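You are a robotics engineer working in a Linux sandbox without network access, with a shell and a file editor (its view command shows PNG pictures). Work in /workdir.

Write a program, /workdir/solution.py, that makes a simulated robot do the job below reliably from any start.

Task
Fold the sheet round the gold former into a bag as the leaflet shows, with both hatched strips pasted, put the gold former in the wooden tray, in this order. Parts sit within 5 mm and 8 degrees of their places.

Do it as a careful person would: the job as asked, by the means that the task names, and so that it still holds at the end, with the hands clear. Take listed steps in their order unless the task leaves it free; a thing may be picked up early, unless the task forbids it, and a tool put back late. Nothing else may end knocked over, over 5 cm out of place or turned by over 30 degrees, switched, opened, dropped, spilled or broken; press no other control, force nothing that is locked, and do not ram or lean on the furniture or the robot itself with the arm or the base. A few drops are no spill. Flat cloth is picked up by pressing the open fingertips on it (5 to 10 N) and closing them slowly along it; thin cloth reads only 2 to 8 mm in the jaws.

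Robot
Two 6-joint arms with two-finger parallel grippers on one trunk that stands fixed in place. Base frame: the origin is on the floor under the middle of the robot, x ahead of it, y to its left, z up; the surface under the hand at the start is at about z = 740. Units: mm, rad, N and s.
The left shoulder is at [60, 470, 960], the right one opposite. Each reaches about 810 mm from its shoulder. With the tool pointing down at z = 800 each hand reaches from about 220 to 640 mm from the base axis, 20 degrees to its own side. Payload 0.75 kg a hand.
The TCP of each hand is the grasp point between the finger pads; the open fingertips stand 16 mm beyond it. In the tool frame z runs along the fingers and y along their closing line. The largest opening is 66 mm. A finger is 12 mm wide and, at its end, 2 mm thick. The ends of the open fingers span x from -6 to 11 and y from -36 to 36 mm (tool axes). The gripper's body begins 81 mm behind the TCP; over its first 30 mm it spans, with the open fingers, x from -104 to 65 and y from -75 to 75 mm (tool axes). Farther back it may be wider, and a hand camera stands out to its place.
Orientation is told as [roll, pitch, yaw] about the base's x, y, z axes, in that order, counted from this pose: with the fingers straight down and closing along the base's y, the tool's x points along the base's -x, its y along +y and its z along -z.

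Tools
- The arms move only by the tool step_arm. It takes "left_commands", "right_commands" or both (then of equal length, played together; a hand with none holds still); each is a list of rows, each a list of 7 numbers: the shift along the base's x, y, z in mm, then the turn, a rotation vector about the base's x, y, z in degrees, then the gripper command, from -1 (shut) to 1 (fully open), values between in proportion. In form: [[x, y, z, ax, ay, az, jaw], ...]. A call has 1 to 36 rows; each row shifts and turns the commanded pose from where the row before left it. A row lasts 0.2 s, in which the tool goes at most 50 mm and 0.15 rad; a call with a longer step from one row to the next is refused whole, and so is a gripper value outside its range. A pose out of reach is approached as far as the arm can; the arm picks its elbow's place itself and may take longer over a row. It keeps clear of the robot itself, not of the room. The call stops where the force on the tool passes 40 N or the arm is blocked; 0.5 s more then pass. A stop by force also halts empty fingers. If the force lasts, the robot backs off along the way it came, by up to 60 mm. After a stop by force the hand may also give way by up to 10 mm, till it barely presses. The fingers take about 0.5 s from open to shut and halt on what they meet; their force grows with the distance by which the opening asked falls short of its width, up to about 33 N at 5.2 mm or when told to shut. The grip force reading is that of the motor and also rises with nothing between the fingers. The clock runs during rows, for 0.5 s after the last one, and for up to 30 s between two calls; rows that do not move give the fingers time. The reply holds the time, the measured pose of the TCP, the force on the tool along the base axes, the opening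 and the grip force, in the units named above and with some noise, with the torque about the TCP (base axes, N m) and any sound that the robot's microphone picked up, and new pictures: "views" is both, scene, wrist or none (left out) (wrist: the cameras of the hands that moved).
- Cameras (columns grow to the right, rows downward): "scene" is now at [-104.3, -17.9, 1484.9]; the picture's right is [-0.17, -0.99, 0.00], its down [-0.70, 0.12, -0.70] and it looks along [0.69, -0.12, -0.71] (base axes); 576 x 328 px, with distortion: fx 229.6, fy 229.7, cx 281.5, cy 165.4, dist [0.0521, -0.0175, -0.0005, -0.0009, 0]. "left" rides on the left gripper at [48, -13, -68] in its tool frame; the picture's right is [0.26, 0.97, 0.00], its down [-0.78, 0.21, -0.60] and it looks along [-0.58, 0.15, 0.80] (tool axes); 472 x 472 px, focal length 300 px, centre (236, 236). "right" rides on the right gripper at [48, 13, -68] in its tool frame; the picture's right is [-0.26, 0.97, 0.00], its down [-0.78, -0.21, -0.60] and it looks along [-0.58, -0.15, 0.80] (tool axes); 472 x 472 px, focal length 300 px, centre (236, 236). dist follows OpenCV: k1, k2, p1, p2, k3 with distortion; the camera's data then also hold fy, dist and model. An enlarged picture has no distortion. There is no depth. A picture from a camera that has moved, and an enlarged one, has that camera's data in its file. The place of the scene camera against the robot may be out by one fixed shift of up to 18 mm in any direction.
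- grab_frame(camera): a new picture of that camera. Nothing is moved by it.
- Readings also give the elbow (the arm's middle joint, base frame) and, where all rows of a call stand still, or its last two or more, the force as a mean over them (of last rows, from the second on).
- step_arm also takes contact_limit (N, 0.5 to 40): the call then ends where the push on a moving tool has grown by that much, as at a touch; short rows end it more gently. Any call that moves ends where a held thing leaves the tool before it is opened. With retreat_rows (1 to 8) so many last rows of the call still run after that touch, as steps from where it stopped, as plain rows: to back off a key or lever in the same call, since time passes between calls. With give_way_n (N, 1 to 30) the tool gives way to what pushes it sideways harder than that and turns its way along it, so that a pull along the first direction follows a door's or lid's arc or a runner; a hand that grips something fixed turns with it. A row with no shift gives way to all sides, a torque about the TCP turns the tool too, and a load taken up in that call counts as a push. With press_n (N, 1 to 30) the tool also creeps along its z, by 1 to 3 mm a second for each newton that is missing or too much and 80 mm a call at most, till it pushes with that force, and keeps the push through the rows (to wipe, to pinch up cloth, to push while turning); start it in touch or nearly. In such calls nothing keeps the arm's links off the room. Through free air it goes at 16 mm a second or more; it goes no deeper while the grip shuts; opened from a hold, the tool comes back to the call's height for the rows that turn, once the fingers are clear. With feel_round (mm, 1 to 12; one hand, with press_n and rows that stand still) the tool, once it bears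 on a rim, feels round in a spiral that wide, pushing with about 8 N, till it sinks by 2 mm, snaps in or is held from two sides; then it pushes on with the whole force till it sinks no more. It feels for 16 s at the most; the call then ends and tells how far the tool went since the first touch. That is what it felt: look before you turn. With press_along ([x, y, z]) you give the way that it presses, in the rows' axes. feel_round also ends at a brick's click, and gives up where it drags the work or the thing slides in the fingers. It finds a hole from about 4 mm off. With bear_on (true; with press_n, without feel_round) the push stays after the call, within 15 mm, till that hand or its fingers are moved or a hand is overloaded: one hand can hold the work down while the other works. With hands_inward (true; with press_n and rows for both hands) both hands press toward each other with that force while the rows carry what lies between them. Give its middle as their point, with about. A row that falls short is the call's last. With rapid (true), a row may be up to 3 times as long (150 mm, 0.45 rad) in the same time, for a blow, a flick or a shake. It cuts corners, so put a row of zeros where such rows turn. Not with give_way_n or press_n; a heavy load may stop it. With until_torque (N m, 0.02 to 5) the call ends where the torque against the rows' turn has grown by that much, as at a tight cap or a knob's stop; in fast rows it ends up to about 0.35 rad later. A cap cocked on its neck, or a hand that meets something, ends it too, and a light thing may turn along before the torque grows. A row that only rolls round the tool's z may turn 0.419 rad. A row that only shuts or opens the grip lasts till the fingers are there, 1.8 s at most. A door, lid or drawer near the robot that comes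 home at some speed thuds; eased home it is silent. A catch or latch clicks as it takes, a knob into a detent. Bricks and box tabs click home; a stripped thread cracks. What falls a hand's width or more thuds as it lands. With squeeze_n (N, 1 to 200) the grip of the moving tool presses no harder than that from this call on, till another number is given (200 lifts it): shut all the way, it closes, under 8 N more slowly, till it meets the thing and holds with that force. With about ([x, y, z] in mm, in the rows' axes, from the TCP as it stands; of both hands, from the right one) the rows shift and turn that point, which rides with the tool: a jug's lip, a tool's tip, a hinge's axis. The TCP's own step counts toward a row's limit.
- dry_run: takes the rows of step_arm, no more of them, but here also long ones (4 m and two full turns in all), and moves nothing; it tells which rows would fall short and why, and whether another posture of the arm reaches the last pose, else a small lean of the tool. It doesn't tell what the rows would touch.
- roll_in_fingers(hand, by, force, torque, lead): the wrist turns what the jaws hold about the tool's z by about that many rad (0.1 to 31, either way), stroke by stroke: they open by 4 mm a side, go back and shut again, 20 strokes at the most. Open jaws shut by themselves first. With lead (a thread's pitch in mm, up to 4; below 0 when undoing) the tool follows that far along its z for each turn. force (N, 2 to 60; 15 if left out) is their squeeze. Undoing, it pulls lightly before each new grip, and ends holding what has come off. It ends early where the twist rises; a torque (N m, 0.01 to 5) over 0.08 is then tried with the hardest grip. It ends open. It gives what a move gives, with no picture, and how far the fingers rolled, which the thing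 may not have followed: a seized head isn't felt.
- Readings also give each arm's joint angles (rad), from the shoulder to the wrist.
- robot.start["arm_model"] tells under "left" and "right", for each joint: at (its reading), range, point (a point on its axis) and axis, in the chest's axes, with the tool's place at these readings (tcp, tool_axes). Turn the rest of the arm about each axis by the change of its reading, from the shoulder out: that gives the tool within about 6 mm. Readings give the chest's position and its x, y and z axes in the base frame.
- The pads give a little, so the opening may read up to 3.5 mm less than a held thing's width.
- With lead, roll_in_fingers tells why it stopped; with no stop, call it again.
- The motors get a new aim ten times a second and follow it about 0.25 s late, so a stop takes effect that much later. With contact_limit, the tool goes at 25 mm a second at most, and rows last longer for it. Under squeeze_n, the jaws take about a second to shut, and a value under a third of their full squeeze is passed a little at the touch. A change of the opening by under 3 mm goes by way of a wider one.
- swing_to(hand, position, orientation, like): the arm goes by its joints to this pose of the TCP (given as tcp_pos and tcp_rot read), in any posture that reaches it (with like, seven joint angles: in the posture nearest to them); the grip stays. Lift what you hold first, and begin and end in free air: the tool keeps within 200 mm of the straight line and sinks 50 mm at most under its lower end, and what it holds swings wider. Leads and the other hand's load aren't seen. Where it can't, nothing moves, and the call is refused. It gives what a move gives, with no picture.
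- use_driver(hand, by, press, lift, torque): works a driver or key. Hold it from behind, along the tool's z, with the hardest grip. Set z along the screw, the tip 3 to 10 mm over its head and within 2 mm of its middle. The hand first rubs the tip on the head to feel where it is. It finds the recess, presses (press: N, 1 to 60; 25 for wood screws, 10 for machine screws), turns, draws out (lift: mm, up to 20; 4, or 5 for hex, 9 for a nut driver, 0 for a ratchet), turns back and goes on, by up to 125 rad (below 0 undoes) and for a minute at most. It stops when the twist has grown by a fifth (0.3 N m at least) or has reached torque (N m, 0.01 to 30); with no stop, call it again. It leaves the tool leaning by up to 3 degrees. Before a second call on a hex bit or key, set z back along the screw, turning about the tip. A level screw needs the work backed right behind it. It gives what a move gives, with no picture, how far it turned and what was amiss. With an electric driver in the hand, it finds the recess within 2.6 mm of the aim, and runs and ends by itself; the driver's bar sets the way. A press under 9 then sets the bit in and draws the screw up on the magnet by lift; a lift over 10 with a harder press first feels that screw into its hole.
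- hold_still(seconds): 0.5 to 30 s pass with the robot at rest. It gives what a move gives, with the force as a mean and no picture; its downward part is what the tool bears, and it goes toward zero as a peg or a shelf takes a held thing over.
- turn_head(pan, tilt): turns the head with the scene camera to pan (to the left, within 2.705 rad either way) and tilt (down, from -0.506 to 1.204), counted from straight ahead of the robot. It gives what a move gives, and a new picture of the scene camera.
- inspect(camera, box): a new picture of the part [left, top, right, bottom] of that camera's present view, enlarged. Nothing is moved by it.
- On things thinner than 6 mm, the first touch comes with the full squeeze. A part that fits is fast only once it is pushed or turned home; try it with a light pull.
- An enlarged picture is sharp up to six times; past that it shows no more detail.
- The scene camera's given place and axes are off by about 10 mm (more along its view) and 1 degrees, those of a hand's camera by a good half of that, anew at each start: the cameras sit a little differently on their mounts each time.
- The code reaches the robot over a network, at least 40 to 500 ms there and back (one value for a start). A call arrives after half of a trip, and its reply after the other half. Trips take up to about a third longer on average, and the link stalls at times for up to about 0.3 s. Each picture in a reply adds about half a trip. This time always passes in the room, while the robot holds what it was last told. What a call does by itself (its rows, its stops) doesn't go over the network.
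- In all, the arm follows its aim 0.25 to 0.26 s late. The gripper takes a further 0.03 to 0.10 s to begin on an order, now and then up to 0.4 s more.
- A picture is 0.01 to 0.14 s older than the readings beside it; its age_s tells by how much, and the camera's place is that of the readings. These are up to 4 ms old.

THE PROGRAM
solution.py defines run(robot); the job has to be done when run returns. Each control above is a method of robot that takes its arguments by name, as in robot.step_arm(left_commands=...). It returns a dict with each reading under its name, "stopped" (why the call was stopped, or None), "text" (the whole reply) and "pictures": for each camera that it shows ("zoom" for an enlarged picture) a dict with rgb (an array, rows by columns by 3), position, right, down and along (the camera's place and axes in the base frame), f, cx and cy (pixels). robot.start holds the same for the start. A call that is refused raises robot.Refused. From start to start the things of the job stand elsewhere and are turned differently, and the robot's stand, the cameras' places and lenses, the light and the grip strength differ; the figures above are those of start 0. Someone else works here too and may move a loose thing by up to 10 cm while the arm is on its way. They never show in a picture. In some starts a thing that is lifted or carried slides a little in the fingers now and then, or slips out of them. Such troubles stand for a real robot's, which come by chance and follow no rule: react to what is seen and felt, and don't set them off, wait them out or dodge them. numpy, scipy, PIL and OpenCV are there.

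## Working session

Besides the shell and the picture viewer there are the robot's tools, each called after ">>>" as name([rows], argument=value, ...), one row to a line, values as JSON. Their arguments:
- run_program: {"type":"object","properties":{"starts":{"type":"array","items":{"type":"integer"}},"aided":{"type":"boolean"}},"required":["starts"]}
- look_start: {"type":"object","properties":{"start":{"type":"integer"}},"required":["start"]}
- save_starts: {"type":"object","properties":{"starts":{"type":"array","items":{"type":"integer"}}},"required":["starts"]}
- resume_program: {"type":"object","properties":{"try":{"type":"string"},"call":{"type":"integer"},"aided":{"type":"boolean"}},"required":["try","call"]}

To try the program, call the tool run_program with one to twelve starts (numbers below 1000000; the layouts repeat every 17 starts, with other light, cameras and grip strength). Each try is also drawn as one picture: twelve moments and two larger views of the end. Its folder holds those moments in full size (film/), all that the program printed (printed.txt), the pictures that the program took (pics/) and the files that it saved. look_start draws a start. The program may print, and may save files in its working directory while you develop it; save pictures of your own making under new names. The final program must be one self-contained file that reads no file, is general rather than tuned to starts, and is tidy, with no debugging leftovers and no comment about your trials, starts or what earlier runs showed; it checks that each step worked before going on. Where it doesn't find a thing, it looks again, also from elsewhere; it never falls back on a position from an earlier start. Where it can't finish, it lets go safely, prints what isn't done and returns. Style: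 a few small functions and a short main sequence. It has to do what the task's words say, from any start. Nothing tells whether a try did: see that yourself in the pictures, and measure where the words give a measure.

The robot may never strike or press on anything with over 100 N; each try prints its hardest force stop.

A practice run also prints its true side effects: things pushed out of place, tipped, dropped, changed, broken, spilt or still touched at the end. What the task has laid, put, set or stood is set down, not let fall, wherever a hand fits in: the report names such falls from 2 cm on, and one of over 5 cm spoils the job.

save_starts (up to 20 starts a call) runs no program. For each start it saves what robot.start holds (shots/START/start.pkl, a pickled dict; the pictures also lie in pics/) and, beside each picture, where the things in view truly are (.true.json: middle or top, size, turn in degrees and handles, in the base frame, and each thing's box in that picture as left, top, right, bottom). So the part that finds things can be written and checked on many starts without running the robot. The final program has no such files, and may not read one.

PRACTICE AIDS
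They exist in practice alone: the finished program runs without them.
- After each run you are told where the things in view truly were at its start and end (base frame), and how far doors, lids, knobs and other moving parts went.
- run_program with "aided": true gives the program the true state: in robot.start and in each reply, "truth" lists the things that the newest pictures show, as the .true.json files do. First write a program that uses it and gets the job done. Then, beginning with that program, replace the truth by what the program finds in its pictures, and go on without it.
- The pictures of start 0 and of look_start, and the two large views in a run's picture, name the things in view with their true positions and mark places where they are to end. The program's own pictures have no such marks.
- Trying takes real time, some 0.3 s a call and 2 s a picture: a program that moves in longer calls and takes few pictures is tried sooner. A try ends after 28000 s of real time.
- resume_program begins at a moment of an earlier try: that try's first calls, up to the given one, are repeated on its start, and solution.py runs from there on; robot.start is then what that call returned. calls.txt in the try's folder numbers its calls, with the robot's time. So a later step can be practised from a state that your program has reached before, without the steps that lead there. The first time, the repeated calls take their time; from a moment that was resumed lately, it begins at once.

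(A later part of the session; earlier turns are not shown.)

```bash
cd /workdir && cat src/bottle.py
```

```text
# ---------------------------------------------------------------- the paste bottle

BOTTLE_RADIUS, BAND_TO_NOZZLE = 19.2, 101.0


def thickest_patch(mask):
    """Pixels (column, row) of the patch of a mask that has the largest solid core."""
    labels = cv2.connectedComponents(cv2.morphologyEx(mask.astype(np.uint8), cv2.MORPH_OPEN, np.ones((3, 3))))[1]
    core = labels[cv2.erode(mask.astype(np.uint8), np.ones((4, 4))) > 0]
    return np.argwhere(labels == (np.bincount(core).argmax() if len(core) else -1))[:, ::-1]


def sight_band(view, axis):
    """Middle of the bottle's blue band, by its width, and the bottle's direction, by its slant."""
    pixels = thickest_patch(view.blue)
    if len(pixels) < 150:
        raise Trouble('the paste bottle is not to be seen')
    rays = view.ray(pixels)
    for _ in range(4):
        ahead = unit(np.cross(np.cross(axis, rays.mean(0)), axis))
        aside = np.cross(axis, ahead)
        angle = np.arctan2(rays @ aside, rays @ ahead)
        middle, far = (angle.max() + angle.min()) / 2, BOTTLE_RADIUS / np.sin(np.ptp(angle) / 2)
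        centre = view.pos + far * (ahead * np.cos(middle) + aside * np.sin(middle))
        depth = np.sqrt(np.abs(BOTTLE_RADIUS ** 2 - (far * np.sin(angle - middle)) ** 2))
        reach = (far * np.cos(angle - middle) - depth) / np.hypot(rays @ aside, rays @ ahead)
        points = (view.pos + rays * reach[:, None] - centre)[depth > 7]
        terms = np.c_[np.ones(len(points)), points @ ahead, points @ aside]
        along, a, b = np.linalg.lstsq(terms, points @ axis, rcond=None)[0]
        centre, axis = centre + along * axis, unit(axis - a * ahead - b * aside)
    return centre, axis


def strip(state, name, along, across=0.0):
    """A point of a hatched strip in the sheet's axes: along and across run from -1 to 1."""
    along, across = np.asarray(along, float)[..., None], np.asarray(across, float)[..., None]
    if name == 'side':
        root, outward, _ = WORK.wing(state, -1)[1]
        return root + (50.6 + 8.1 * across) * outward + (2.7 + 69 * along) * U
    root, outward = WORK.bottom(state, 0), WORK.bottom(state, 1) - WORK.bottom(state, 0)
    return root + (31.4 + 9 * across) * outward + 26 * along * [0, 1, 0]


def bare_spots(bench, name):
    """The places along a strip at which the scene camera shows blue hatching all the way across, so no paste."""
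    along = np.linspace(-0.88, 0.88, 16) if name == 'side' else np.linspace(-0.7, 0.7, 5)
    view = bench.eye.look(bench.at(*strip(bench.work, name, 0)), 400)
    fit = Fit(view, WORK, bench.work, 0, 0.001, 2).refine((6, 3))
    nearby = along[:, None, None] + np.linspace(-1, 1, 15) / len(along)
    points = strip(bench.work, name, nearby, np.linspace(-0.7, 0.7, 15)[:, None])
    pixels = view.project(WORK.place(bench.work, points), *fit.camera())
    blue, seen = -view.sample(view.yellow, pixels).mean(2), view.sample(view.dark, pixels).mean((1, 2)) < 0.1
    print('   blue', (100 * blue.min(1)).round(), (100 * blue.max(1)).round(), seen * 1); show(fit, 'paste')  # DBG
    return along[seen & (blue.min(1) > 0.35 * np.median(blue.max(1)))]


class Bottle:
    """The paste bottle in the left hand, from its holder and back."""
    GRIP_LEVEL, BAND_LEVEL, REST_LEVEL, CARRY_LEVEL, LEAN = TABLE + 104, TABLE + 114, TABLE + 18, TABLE + 95, 30
    ASIDE = (-40, -20, -60, -5)  # headings off the arm's plane, which keep the wrist from going straight
    NOZZLE = (GRIP_LEVEL - REST_LEVEL) * -Z @ hand(0, LEAN)

    def __init__(self, bench):
        self.bench, self.arm = bench, bench.left
        self.home = self.heading = self.nozzle = self.axis = None

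    def take(self):
        bench, arm = self.bench, self.arm
        place = np.r_[bench.room.holder[:2], self.GRIP_LEVEL]
        turns = hand(arm.bearing(place) + self.ASIDE, self.LEAN)
        ways = [Way(place - [[55], [0]] * r[:, 2], np.array([r, r]), OPEN, TCP) for r in turns]
        r = turns[bench.approach(arm, ways, bends=(1,))]
        view = bench.hand_view(arm)
        band = view.on_level(view.project(sight_band(view, -Z)[0]), self.BAND_LEVEL)
        print('   band', band)  # DBG
        if np.linalg.norm(band[:2] - place[:2]) > 36:
            raise Trouble('the paste bottle is not in its holder')
        bench.move(arm, (np.r_[band[:2], self.GRIP_LEVEL], r), point=TCP, within=2)
        bench.grip(arm, 0)
        self.heading, self.nozzle, self.axis = self.facing(), self.NOZZLE, unit(self.NOZZLE)
        self.watch()
        if np.linalg.norm((self.standing() - bench.room.seat)[:2]) > 9:
            bench.room.seat = self.standing()
        self.home = bench.room.seat

    def standing(self):
        """Where the bottle's shoulder is, seen from above, and the level of its nozzle."""
        shoulder, nozzle = carried(self.arm.pose(point=TCP), np.array([self.nozzle - 32 * self.axis, self.nozzle]))
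        return np.r_[shoulder[:2], nozzle[2]]

    def watch(self):
        """Looks how the bottle lies in the fingers now. Returns how far (mm) its nozzle has slid."""
        band, axis = sight_band(self.bench.hand_view(self.arm, on_tool=True), self.axis)
        if self.arm.width < 25 or np.linalg.norm(np.cross(band, axis)) > 20:
            raise Trouble('the paste bottle is not in the hand')
        before, self.nozzle, self.axis = self.nozzle, band + BAND_TO_NOZZLE * axis, axis
        t = self.bench.robot.truth.get('paste bottle'); print('   nozzle', self.nozzle, self.axis * 57, self.standing(), t['centre'] if t else '')  # DBG
        return np.linalg.norm(self.nozzle - before)

    def carry(self, *places, heading, **options):
        """Takes the nozzle through places with the bottle upright."""
        self.bench.move(self.arm, *[(p, upright(heading, self.axis)) for p in places], point=self.nozzle, **options)

    def facing(self):
        ahead = self.arm.pose()[1][:, 2]
        return np.degrees(np.arctan2(ahead[1], ahead[0]))

    def lift(self):
        for _ in range(3):
            place = self.arm.pose(point=self.nozzle)[0]
            if place[2] < self.CARRY_LEVEL - 9:
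                self.carry(np.r_[place[:2], self.CARRY_LEVEL], heading=self.facing(), free=False)
                self.watch()

    def fly(self, place, heading):
        self.lift()
        self.carry(np.r_[place[:2], self.CARRY_LEVEL], heading=heading, step=16)
        self.watch()

    def hover(self, place, heading):
        for _ in range(3):
            self.carry(place, heading=heading, within=1.5)
            if self.watch() < 2.5:
                break

    def draw(self, ends):
        rooms = np.minimum(line_rooms(self.bench, ends, self.nozzle, self.axis), 22)
        heading = self.arm.bearing(ends.mean(0)) + self.ASIDE[rooms.argmax()]
        self.fly(ends[0], heading)
        self.bench.confirm(WORK, self.bench.work, within=10 if self.bench.brace else 5)
        self.hover(ends[0] + 15 * Z, heading)
        self.carry(*ends, ends[1] + 15 * Z, heading=heading, step=4, free=False)
        self.fly(self.home, self.heading)

    def lower(self, seat):
        """Takes the bottle down to a seat, in stages that end just past the holder's rim and past the ring in there.

        What the arm misses by above the rim is made up for. Tells whether the bottle went all the way.
        """
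        lead = np.zeros(3)
        self.carry(seat + 44 * Z, heading=self.heading, free=False)
        for height, slack in ((34, 7), (24, 7), (13.5, 2.4), (6.5, 2.4), (1, 5)):
            with suppress(Trouble):
                self.carry(seat + height * Z + lead, heading=self.heading, step=4.5, free=False)
            self.watch()
            miss = self.standing() - seat - height * Z
            print('    stage', height, miss, lead, seat - self.home)  # DBG
            if miss[2] > slack:
                return False
            lead -= 0.7 * miss * (height > 20)
        return True

    def put_back(self):
        """Lowers the bottle into its holder. Each place where it sticks makes others likelier to be the middle."""
        bench, arm = self.bench, self.arm
        self.watch()
        if np.linalg.norm((self.standing() - self.home)[:2]) > 15:
            self.fly(self.home, self.heading)
        self.hover(self.home + 62 * Z, self.heading)
        seats = self.home + box(np.linspace(-6, 6, 25), np.linspace(-6, 6, 25), (0,))
        odds = np.exp(-((seats - self.home) ** 2).sum(1) / 10)
        for _ in range(12):
            if self.lower(seats[(goes_in(seats, seats) @ odds).argmax()]):
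                break
            odds *= 1 - goes_in([self.standing()], seats)[0]
        bench.grip(arm, OPEN)
        p, r = arm.pose()
        bench.move(arm, (p + 70 * Z - 20 * r[:, 2], r), step=14)
        print('   back', bench.robot.grab_frame(camera='left') and bench.robot.truth.get('paste bottle'))  # DBG


def goes_in(places, middles):
    """The chance that the bottle, at each of some places, goes into a holder at each of some middles."""
    return np.interp(cdist(np.array(places)[:, :2], middles[:, :2]), (1.5, 3.5), (0.85, 0))


def upright(heading, axis):
    """The hand's orientation in which a bottle that lies along this axis of the tool hangs straight down."""
    return hand(heading, np.degrees(np.arctan2(axis[0], axis[2])))


def line_rooms(bench, ends, nozzle=Bottle.NOZZLE, axis=Bottle.NOZZLE):
    """The room for bringing the nozzle down, drawing it between two ends and lifting it, for each heading."""
    bearing, above = bench.left.bearing(ends.mean(-2, keepdims=True)), ends * [1, 1, 0] + Bottle.CARRY_LEVEL * Z
    places = np.concatenate([above[..., :1, :], ends, above[..., 1:, :]], -2)
    ways = [Way(places, upright(bearing + aside, axis), 2 * BOTTLE_RADIUS, nozzle) for aside in Bottle.ASIDE]
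    return np.array([bench.room.rate(bench.left, way, 1)[..., -1] for way in ways])


def paste_room(bench, name, stations):
    """Some room is kept in hand for the way in which the bottle will come to lie in the fingers."""
    return line_rooms(bench, carried(frame(stations), strip(FLAT, name, (-1, 1)))).max(0) - 8


def paste(bench, name):
    """Draws paste along a strip, and again a little lower wherever none has been laid."""
    bottle, bare = Bottle(bench), np.array([-1.0, 1.0])
    bench.find_holder()
    bottle.take()
    try:
        bottle.lift()
        if np.linalg.norm(bottle.nozzle - Bottle.NOZZLE) > 22:
            raise Trouble('the paste bottle has slid in the fingers')
        for depth in (1, 3, 5):
            span = np.clip([bare.max() + 0.3, bare.min() - 0.4], -1.04 if name == 'side' else -1.12, 1)
            bottle.draw(WORK.place(bench.work, strip(bench.work, name, span, 0.2 * (name == 'bottom')) - depth * Z))
            bare = bare_spots(bench, name)
            if not len(bare):
                break
    finally:
        bottle.put_back()
    if len(bare) > 1:
        raise Trouble(f'the {name} strip takes no paste')
```

```bash
cd /workdir && cat src/end.py && cat src/main.py && cat final.sh dev.sh
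```

```text
# ---------------------------------------------------------------- the tube's end: tucks in, points down, bottom up

END = np.array([-80.0, 0, 25])
BRACES = [Stroke([(126, 0, 80), (126, 0, 27)], 180, tilt, 180, 55, TCP) for tilt in (33, 27)]


class Brace:
    """The right hand holds the former by its handle. Its readings tell where the work yields to."""

    def __init__(self, bench, model):
        self.bench, self.arm = bench, bench.right
        take_handle(bench, self.arm, [stroke.at(bench.work) for stroke in BRACES], model, bench.work)
        p, r = self.arm.pose(point=TCP)
        self.marks = (WORK.place(bench.work, [END, (126, 0, 25)]) - p) @ r
        self.posture, self.rise = self.arm.aim, 0.0
        self.against(None, 0)

    def track(self):
        if self.arm.width < 20:
            raise Trouble('the handle has slipped out of the fingers')
        end, handle = carried(self.arm.pose(point=TCP), self.marks)
        u = unit((handle - end)[:2])
        self.bench.work[:3] = *end[:2] - END[0] * u, np.arctan2(u[1], u[0])
        self.rise = np.clip(handle[2] - TABLE - 26, 0, 4)

    def against(self, way, force, down=0.0, **options):
        """Runs a way of the left hand that pushes along the former with this force, while the right one answers it."""
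        bench, left = self.bench, self.bench.left
        left.push, self.arm.push = bench.toward(force, 0, -down), bench.toward(-0.9 * force, 0, -3 - 2 * self.rise)
        path = left.line(*way.poses(), point=way.point, **options) if way else [left.aim]
        bench.rig.play({left: path, self.arm: [self.posture]}, free=False, ease=not (force or down))
        self.track()

    def slide(self, distance, force=0.0, down=0.0):
        """Moves the former along its length, while the left hand stands."""
        p, r = self.arm.pose(self.posture, TCP)
        self.posture = self.arm.line((p + self.bench.toward(distance, 0, 0), r), point=TCP)[-1]
        self.against(None, force, down)


def take_handle(bench, arm, ways, model, state):
    """Shuts a hand on the former's handle at the second pose of one of the ways."""
    way = ways[bench.approach(arm, ways)]
    bench.confirm(model, state)
    bench.follow(arm, way[1:2], within=1.5)
    if not 22 < bench.grip(arm, 0) < 33:
        raise Trouble('the hand has missed the handle')


def flap_strokes(flap, roll, shift):
    """The blade lays a flap over by its far end, bears on it close to its crease, and draws back for a look."""
    s, heading, tilt, view = 1 if flap in (L_TUCK, L_POINT) else -1, 0, 55, (-138, 0, 24)
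    if flap in (L_TUCK, R_TUCK):
        lay = [(-130, 0, 66), (-101, 68, 66), (-101, 68, 24), (-98.5, 43, 24), (-90, 35, 24), (-83, 32, 24),
               (-100, 43, 24)]
        crease, heading, tilt = [(u, 45.5 + shift, 24) for u in (-92, -80, -78, -102)], -8 * s, 50
    elif flap in (L_POINT, R_POINT):
        lay = [(-130, 0, 64), (-112, 25, 64), (-100, 25, 62), (-98, 25, 50), (-92, 25, 45)]
        crease = [(u, 25, 46.2 - 0.65 * s - shift) for u in (-88, -81.5, -79.5, -104)]
    else:
        lay = [(-142, 0, 35), (-142, 0, 15), (-140, 0, 3), (-118, 0, 3), (-114, 0, 14), (-104, 0, 25)]
        crease, view = [(u, 0, 31) for u in (-93, -83, -81, -105)], (-130, 40 * np.sign(roll), 50)
    places = np.array(lay + crease + [(-126, 0.6 * crease[3][1], crease[3][2] + 6), view]) * [1, s, 1]
    return Stroke(places, np.r_[[0] * len(lay), [heading] * 3, 0, 0, 0], tilt, roll, OPEN, blade(roll))


def blade_reach(roll):
    """The outermost poses of all strokes at the tube's end."""
    keys = np.array([(-130, 0, 66, 0, 55), (-101, 68, 24, 0, 50), (-80, 45, 24, -8, 50), (-126, 27, 30, 0, 50),
                     (-140, 0, 3, 0, 55), (-130, 40 * np.sign(roll), 50, 0, 55), (-126, -27, 30, 0, 50),
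                     (-101, -68, 24, 0, 50), (-80, -45, 24, 8, 50), (-80, -25, 47, 0, 55)])
    return Stroke(keys[:, :3], keys[:, 3], keys[:, 4], roll, OPEN, blade(roll))


BLADE_ROLLS = (-90, 90)
# For each flap the force that sets it, and the least angle (degrees) at which it must stay.
PRESSES = {L_TUCK: (17, 63), R_TUCK: (17, 63), L_POINT: (21, 63), R_POINT: (23, 63), BOTTOM: (14, 80)}
ATTEMPTS = ((0, 0), (2, 2), (3.5, 3), (-1.5, 4))  # shift across the crease, and added force


def hooks(start, end, v):
    """One finger of the open hand comes down on the former behind the bag's mouth; the other stays above the bag."""
    keys = (start - 12, 78), (start, 60), (start, 48), (end - 15, 48)
    places = [(u, v, z) for u, z in keys]
    return [Stroke(places, heading, tilt, -12, OPEN, (8, -33.4, 16)) for heading, tilt in ((80, 45), (72, 38))]


def end_needs(bench):
    def in_sight(stations):
        sight = bench.eye.whole.pos - carried(frame(stations), END[None])[:, 0]
        return 3 * (23 - 41 * (sight * frame(stations)[1][..., 0]).sum(1) / sight[:, 2])
    room, lane = bench.room, np.vstack([footprint(bench.work), box((-255, -190), (-51, 51), (1, 50))])
    return [lambda s: 100 * (-np.sin(s[:, YAW]) - 0.5), lambda s: s[:, X] - 318, in_sight,
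            lambda s: 3 * room.clearance(lane, s), lambda s: 0.5 * room.inset((-185, -75, 0), s),
            partial(room.best, bench.right, BRACES), partial(room.best, bench.left, hooks(87, -86, -25)),
            partial(room.best, bench.left, [*map(blade_reach, BLADE_ROLLS)]), partial(paste_room, bench, 'bottom')]


def fold_flap(bench, flap, roll, shift, force):
    """Folds one flap of the end and returns the angle (degrees) at which it stays."""
    stroke, left, brace = flap_strokes(flap, roll, shift), bench.left, bench.brace
    bench.follow(left, stroke.at(bench.work)[:3], step=12, within=1.5)
    bench.follow(left, stroke.at(bench.work)[3:-6], step=5, free=False)
    brace.track()
    way = stroke.at(bench.work)
    bench.follow(left, way[-6:-4], step=5, free=False, ease=False)
    brace.against(way[-4:-3], force, down=2)
    print('   tip', (left.pose(point=np.array(blade(roll)))[0] - bench.at(0, 0, 0)) @ rz(bench.work[YAW]), 'end z', carried(brace.arm.pose(point=TCP), brace.marks)[:, 2] - 765, 'F', left.force @ rz(bench.work[YAW]), brace.arm.force @ rz(bench.work[YAW]), shift, force)  # DBG
    if flap == BOTTOM:
        bench.robot.hold_still(seconds=6)
    brace.against(way[-3:-2], 0)
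    bench.follow(left, stroke.at(bench.work)[-2:])
    bench.work[flap] = np.radians(84)
    if flap == BOTTOM:
        bench.work[[L_TUCK, R_TUCK, L_POINT, R_POINT, BOTTOM]] = np.pi / 2
    fit = Fit(bench.hand_view(left), WORK, bench.work, 0, 0.02, 4, bench.at(*END)).refine((16, 8, 5, 3))
    bench.work[flap] = fit.scan(flap, np.radians(np.arange(0, 91 if flap == BOTTOM else 85, 6)))
    show(fit, f'flap{flap}'); tell(bench, f'seen {57.3 * bench.work[flap]:.0f}')  # DBG
    return np.degrees(bench.work[flap])


def fold_flaps(bench, flaps):
    """Folds those of some flaps that still stand open, in their order, each again and harder if it springs back."""
    roll = BLADE_ROLLS[bench.approach(bench.left, [blade_reach(roll).at(bench.work) for roll in BLADE_ROLLS])]
    for flap in flaps:
        force, enough = PRESSES[flap]
        angles = (fold_flap(bench, flap, roll, shift, force + more) for shift, more in ATTEMPTS)
        if np.degrees(bench.work[flap]) <= enough and not any(angle > enough for angle in angles):
            raise Trouble('a flap springs back')
    bench.park(bench.left)


def close_bottom(bench):
    """The bottom strip is pasted only now, so that its paste is fresh when the flap comes up."""
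    paste(bench, 'bottom')
    fold_flaps(bench, [BOTTOM])


class Hook:
    """A fingertip of the left hand that rests on the former's top, behind the bag's mouth."""

    def __init__(self, bench, start, end, v):
        self.bench, self.arm, self.brace, self.end = bench, bench.left, bench.brace, end
        ways = [stroke.at(bench.work) for stroke in hooks(start, end, v)]
        way = ways[bench.approach(self.arm, ways)]
        self.way = way[2:3]
        bench.follow(self.arm, way[1:2], within=1.5)
        bench.follow(self.arm, self.way, step=4, free=False, ease=False)
        self.brace.against(self.way, 0, down=4)
        self.way.places[0, 2] = self.tip()[2]

    def tip(self):
        return self.arm.pose(point=self.way.point)[0]

    def along(self, place):
        return (place - self.bench.at(0, 0, 0)) @ self.bench.toward(*U)

    def log(self):  # DBG
        bench, brace = self.bench, self.brace; F = rz(bench.work[YAW]); print('   ', round(self.along(self.way.places[0])), (self.tip() - bench.at(0, 0, 0)) @ F, carried(brace.arm.pose(point=TCP), brace.marks)[:, 2] - 765, self.arm.force @ F, brace.arm.force @ F, bench.work[:3] * [1, 1, 57.3])  # DBG
    def drive(self):
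        """Drives the mouth before it, and tells whether it got to its end.

        Both arms are led by a force that grows as the fingertip lags; else they would rise, and the bag would jam.
        """
        lag = 0
        with suppress(Trouble):
            while self.along(self.tip()) > self.end and lag < 24:
                self.way, force = self.way + self.bench.toward(-6, 0, 0), 11 + np.clip(lag, 0, 11)
                down = np.interp(self.along(self.way.places[0]), (-50, 0), (4 + 0.4 * force, 4))
                self.brace.against(self.way, -force, down, step=4)
                lag = self.along(self.tip()) - self.along(self.way.places[0])
                self.log()  # DBG
        return self.along(self.tip()) <= self.end

    def strip(self):
        """Holds the bag back while the last of the former is drawn out; a pushing arm would fling it away."""
        self.arm.aim = self.arm.q
        with suppress(Trouble):
            for _ in range(12):
                if self.along(self.tip()) > -82:
                    self.brace.slide(4, -12, down=9)
                    self.log()  # DBG

    def leave(self):
        back = self.tip() + self.bench.toward(5, 0, 0)
        self.brace.against(Way(back + [0 * Z, 20 * Z], self.way.turns[[0, 0]], OPEN, self.way.point), 0)
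        tell(self.bench, 'off', self.way.point)  # DBG


def make_room(bench):
    """Slides the work away from what stands behind the handle, as far as the arm reaches and the bag will have room."""
    with suppress(Trouble):
        for _ in range(6):
            shapes = HANDLE, box((-232,), (-51, 0, 51), (1,))
            behind, ahead = (bench.room.clearance(shape, bench.work[:3]) for shape in shapes)
            print('   room', behind, ahead)  # DBG
            if behind - 32 < min(ahead - 5, 0):
                bench.brace.slide(-5)


def push_bag_off(bench):
    """The push begins beside the right hand and ends on the middle line, where it does not cock the bag."""
    for _ in range(7):
        bench.park(bench.left)
        mouth = find_mouth(bench)
        if mouth < -72:
            return
        make_room(bench)
        hook = Hook(bench, min(mouth + 5, 88), 58, -25) if mouth > 58 else Hook(bench, mouth + 8, -60, 0)
        if hook.drive() and mouth <= 58:
            hook.strip()
        hook.leave()
    raise Trouble('the bag does not come off the former')


# ---------------------------------------------------------------- the former into the tray

def handle_grip(u, heading, tilt, roll):
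    """Down to the handle and up with it. The former's far end is raised more, as it may droop in the fingers."""
    return Stroke([(u, 0, z) for z in (80, 34, 68)], heading, tilt + np.r_[0, 0, 5 if heading else -5], roll, 55, TCP)


GRIPS = [handle_grip(u, heading, tilt, roll) for tilt in (10, 20, 0, 27, 35)
         for u, heading, roll in ((110, 180, 0), (115, 180, 180), (120, 0, 0)) if heading or tilt < 25]
MIDDLE = 33.7  # of the former with its handle, along u
PAD = np.array([3.0, 0, 6])  # what is held turns about this point of the tool
EXTRA_HEIGHTS = np.array([0, 40, 80, 120])


def carry_ways(start, end):
    """Ways that take the former by the handle and carry it from one station to another, turning late or early."""
    share = np.r_[np.linspace(0, 1, 19), 1]
    a, b = (s[:2] + MIDDLE * rz(s[YAW])[:2, 0] for s in (start, end))
    for lateness in (2, 1, 0.6):
        yaws = start[YAW] + wrap(end[YAW] - start[YAW]) * share ** lateness
        stations = np.c_[a + np.outer(share, b - a) - MIDDLE * rz(yaws)[:, :2, 0], yaws]
        for stroke in GRIPS:
            way, last = stroke.riding(stations), stroke.at(end)
            way.places[-1], way.turns[-1] = last.places[1] + 4 * Z, last.turns[1]
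            yield way


def best_carry(bench, start, ends):
    """Merit, arm, way and end of the best carry to one of some stations: it has room, and can be taken higher."""
    def merit(arm, way):
        room = bench.room.rate(arm, way + EXTRA_HEIGHTS[:, None, None] * Z, 1)[:, -1]
        return min(room[0], 5) + 0.5 * np.sum(room[1:] > 0)
    options = [(arm, way, end) for end in ends for way in carry_ways(start, end) for arm in bench.arms[::-1]]
    return max(((merit(*o[:2]), *o) for o in options), key=lambda o: o[0])


def headroom(bench, arm, block, may_slide):
    """How far the former, whose corners lay so in the tool's axes when it was gripped, now hangs above the table."""
    def hanging(slide, droop):
        return carried((p - slide * Z, r @ ry(droop)), block)

    def support(slide, droop):
        return votes[silhouette(view, hanging(slide, droop))].sum() - 8 * slide - 600 * abs(droop)
    p, r = arm.pose(point=PAD)
    view = bench.eye.look(p + r @ block.mean(0), 640)
    votes = np.where(view.gold, 1, np.where(view.dark | bench.hands_in(view), 0, -1))
    slide, droop = max(product(range(0, 25, 4), np.radians(np.arange(-54, 55, 1.5))), key=lambda o: support(*o))
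    t = bench.robot.truth.get('gold former'); print('   hang', slide, round(droop * 57.3), round(support(slide, droop)), round(carried((p - slide * Z, r @ ry(droop)), block)[:, 2].min() - TABLE), t and (t['tilt'], t['foot_top_z'][0] - 740), p); np.savez_compressed(f'v{bench.robot.n}_hang.npz', rgb=view.rgb, position=view.pos, right=view.axes[:, 0], down=view.axes[:, 1], along=view.axes[:, 2], f=view.f, cx=view.centre[0] + .5, cy=view.centre[1] + .5, state=np.vstack([p, r, block]))  # DBG
    if arm.width < 20 or slide > may_slide:
        raise Trouble('the former has slipped in the fingers')
    return hanging(slide, droop)[:, 2].min() - TABLE


def carry_former(bench, former, ends):
    """Carries the former in short legs, and the higher the more it droops. On trouble it goes back to its place."""
    _, arm, way, end = best_carry(bench, former, ends)
    take_handle(bench, arm, [way], FORMER, former)
    p, r = arm.pose(point=PAD)
    block, passed, extra = (FORMER.corners(bench.confirm(FORMER, former, within=16).state)[:8] - p) @ r, 3, 0
    try:
        for stop in range(3, len(way.places), 3):
            bench.follow(arm, way[passed - 1:stop] + extra * Z, step=12)
            passed = stop
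            while (lack := 32 - headroom(bench, arm, block, may_slide=9 + stop)) > 0 and extra < EXTRA_HEIGHTS[-1]:
                bench.follow(arm, way[stop - 1:stop] + (extra + lack + 6) * Z)
                extra += lack + 6
        bench.confirm_tray()
    except Trouble:
        bench.follow(arm, way[passed - 1:1:-1] + extra * Z, free=False)
        bench.follow(arm, way[1:2] + 8 * Z, step=4, free=False)
        raise
    bench.follow(arm, way[-1:], step=4, free=False)
    bench.grip(arm, 50)
    bench.park()
    bench.confirm(FORMER, end, within=18)


def put_former_in_tray(bench):
    """Where no hand can go all the way, the former is first set down at a better place."""
    tray, former = bench.room.tray, bench.search('former', FORMER, bench.work[:3]).state
    ends = [np.r_[tray[:2] - MIDDLE * rz(yaw)[:2, 0], yaw] for yaw in (tray[YAW] + np.pi, tray[YAW])]
    if best_carry(bench, former, ends)[0] < 3:
        stops = former + box((0, -50, 50), (-30, -70, 0), (0, -0.4, 0.4))
        shape = np.vstack([box(np.linspace(-77, 93, 6), (-49, 49), (1,)), HANDLE])
        stop = max(stops[bench.room.clearance(shape, stops) > 12], default=former,
                   key=lambda s: min(best_carry(bench, former, [s])[0], best_carry(bench, s, ends)[0]))
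        carry_former(bench, former, [stop])
        former = bench.search('former', FORMER, stop).state
    carry_former(bench, former, ends)


# ---------------------------------------------------------------- the job

def look_round(bench):
    bench.survey = Survey(bench.rig, bench.eye)
    bench.find_holder()
    bench.find_tray()


def gauge(bench):
    bench.calibrate(bench.left, 9)
    bench.calibrate(bench.right, 7)
    bench.room.back = max(bench.room.back, WORK.corners(bench.work)[:, 0].max())


def lay_out_sheet(bench):
    bench.find_holder()
    bench.find_tray()
    bench.find_work()
    arrange(bench, SHEET_PUSHES, tube_needs(bench), np.r_[-30:31:10, 150:211:10])


def hold_tube(bench):
    """Turns the tube's end to the left hand and takes the handle. A bag that is partly off is taken as it lies."""
    bench.find_tray()
    if np.degrees(bench.work[BOTTOM]) > PRESSES[BOTTOM][1]:
        view, models = bench.eye.look(bench.at(0, 0, 0), 700), map(wrapped_former, np.linspace(81.5, -77, 21))
        model = max(models, key=lambda m: locate(view, m, bench.work[YAW] + ALL_YAWS[30:43])[0])
        bench.work[:3] = bench.search('former', model, bench.work[:3]).state
    else:
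        model = bench.find_work().model
        arrange(bench, TUBE_PUSHES, end_needs(bench), np.r_[-118:-55:8])
    bench.brace = Brace(bench, model)


def let_go(bench):
    """Ends all pushes, opens a hand that holds something, and takes both hands up and away."""
    for arm in bench.arms:
        for _ in range(2):
            with suppress(Trouble, bench.robot.Refused):
                arm.push = np.zeros(3)
                bench.rig.play({arm: [arm.q]}, free=False)
                if arm.width > arm.jaw + 10:
                    bench.grip(arm, min(arm.width + 24, OPEN))
                bench.park(arm)
                break


def carry_out(bench, prepare, steps):
    """Does some steps in their order, preparing anew after any trouble. Returns the names of those left undone."""
    left = list(steps)
    for _ in range(4):
        try:
            prepare(bench)
            tell(bench, '== ' + prepare.__name__); keep(bench, prepare.__name__)  # DBG
            while left:
                steps[left[0]](bench)
                tell(bench, '== ' + left[0]); keep(bench, left[0])  # DBG
                del left[0]
            break
        except (Trouble, bench.robot.Refused) as trouble:
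            print(f'Trouble while {left[0]}: {trouble}')
            print(traceback.format_exc()[-700:]); tell(bench, 'TROUBLE')  # DBG
        finally:
            let_go(bench)
    return left


STAGES = ((look_round, {'gauging arms and cameras': gauge}),
          (lay_out_sheet, {'pasting the side strip': partial(paste, name='side'),
                           'raising the sides': raise_wings,
                           'closing the back seam': fold_tube}),
          (hold_tube, {'folding tucks and points': partial(fold_flaps, flaps=[L_TUCK, R_TUCK, L_POINT, R_POINT]),
                       'pasting and closing the bottom': close_bottom,
                       'taking the bag off the former': push_bag_off}),
          (Bench.find_tray, {'putting the former in the tray': put_former_in_tray}))


def run(robot):
    bench = Bench(robot)
    for k, (prepare, steps) in enumerate(STAGES):
        undone = carry_out(bench, prepare, steps)
        if undone:
            print('Not done:', ', '.join(undone + [name for _, later in STAGES[k + 1:] for name in later]))
            return
    print('The bag is folded and pasted, and the former lies in the tray.')
#!/bin/bash
# builds the tidy single file
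cd /workdir; cat src/{head,base,arm,vision,survey,room,bench,push,bottle,tube,end,main}.py | grep -v '# DBG' > ${1:-solution.py}
python -m py_compile ${1:-solution.py} && wc -l ${1:-solution.py}
#!/bin/bash
# dev.sh [stop: part of a step name] [NNN_startK/kNNN]   builds a development solution.py; debug output goes to log.txt
cd /workdir; cat src/{base,arm,vision,survey,room,bench,push,bottle,tube,end,main,dbg}.py > solution.py
cat >> solution.py <<X
STOP, PKL = '$1', '$2'
X
```

```bash
cd /workdir; ls runs/085_start226/pics | tail -30; cat runs/085_start226/printed.txt; tail -60 runs/085_start226/calls.txt | cut -c1-200
```

```text
433_zoom.json
433_zoom.png
434_zoom.json
434_zoom.png
435_zoom.json
435_zoom.png
437_zoom.json
437_zoom.png
440_zoom.json
440_zoom.png
442_zoom.json
442_zoom.png
444_zoom.json
444_zoom.png
446_zoom.json
446_zoom.png
448_zoom.json
448_zoom.png
450_zoom.json
450_zoom.png
452_zoom.json
452_zoom.png
454_zoom.json
454_zoom.png
456_zoom.json
456_zoom.png
458_zoom.json
458_zoom.png
462_zoom.json
462_zoom.png
Trouble while putting the former in the tray: a thing is not where it was expected
Trouble while putting the former in the tray: a thing is not where it was expected
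The bag is folded and pasted, and the former lies in the tray.
355 869.2 s inspect
356 871.9 s step_arm
357 873.9 s step_arm
358 874.1 s inspect
359 876.3 s step_arm
360 876.6 s inspect
361 878.8 s step_arm
362 879.0 s inspect
363 882.2 s step_arm
364 882.4 s inspect
365 885.5 s step_arm
366 885.7 s inspect
367 888.8 s step_arm
368 889.0 s inspect
369 892.0 s step_arm
370 892.3 s inspect
371 895.4 s step_arm
372 895.6 s inspect
373 898.7 s step_arm
374 899.0 s inspect
375 899.5 s inspect
376 904.7 s step_arm
377 909.5 s step_arm
378 912.9 s step_arm
379 914.4 s step_arm
380 916.0 s step_arm
381 918.0 s step_arm
382 924.7 s step_arm
383 925.0 s inspect
384 925.5 s inspect
385 925.9 s inspect
386 926.4 s inspect
387 933.9 s step_arm
388 934.2 s inspect
389 936.9 s step_arm
390 938.9 s step_arm
391 939.2 s inspect
392 941.5 s step_arm
393 941.8 s inspect
394 944.0 s step_arm
395 944.3 s inspect
396 947.3 s step_arm
397 947.6 s inspect
398 950.6 s step_arm
399 950.9 s inspect
400 953.9 s step_arm
401 954.2 s inspect
402 957.3 s step_arm
403 957.6 s inspect
404 960.7 s step_arm
405 961.0 s inspect
406 964.1 s step_arm
407 964.4 s inspect
408 964.9 s inspect
409 968.7 s step_arm
410 970.6 s step_arm
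411 975.9 s step_arm
412 976.2 s inspect
413 978.0 s step_arm
414 979.5 s step_arm
```

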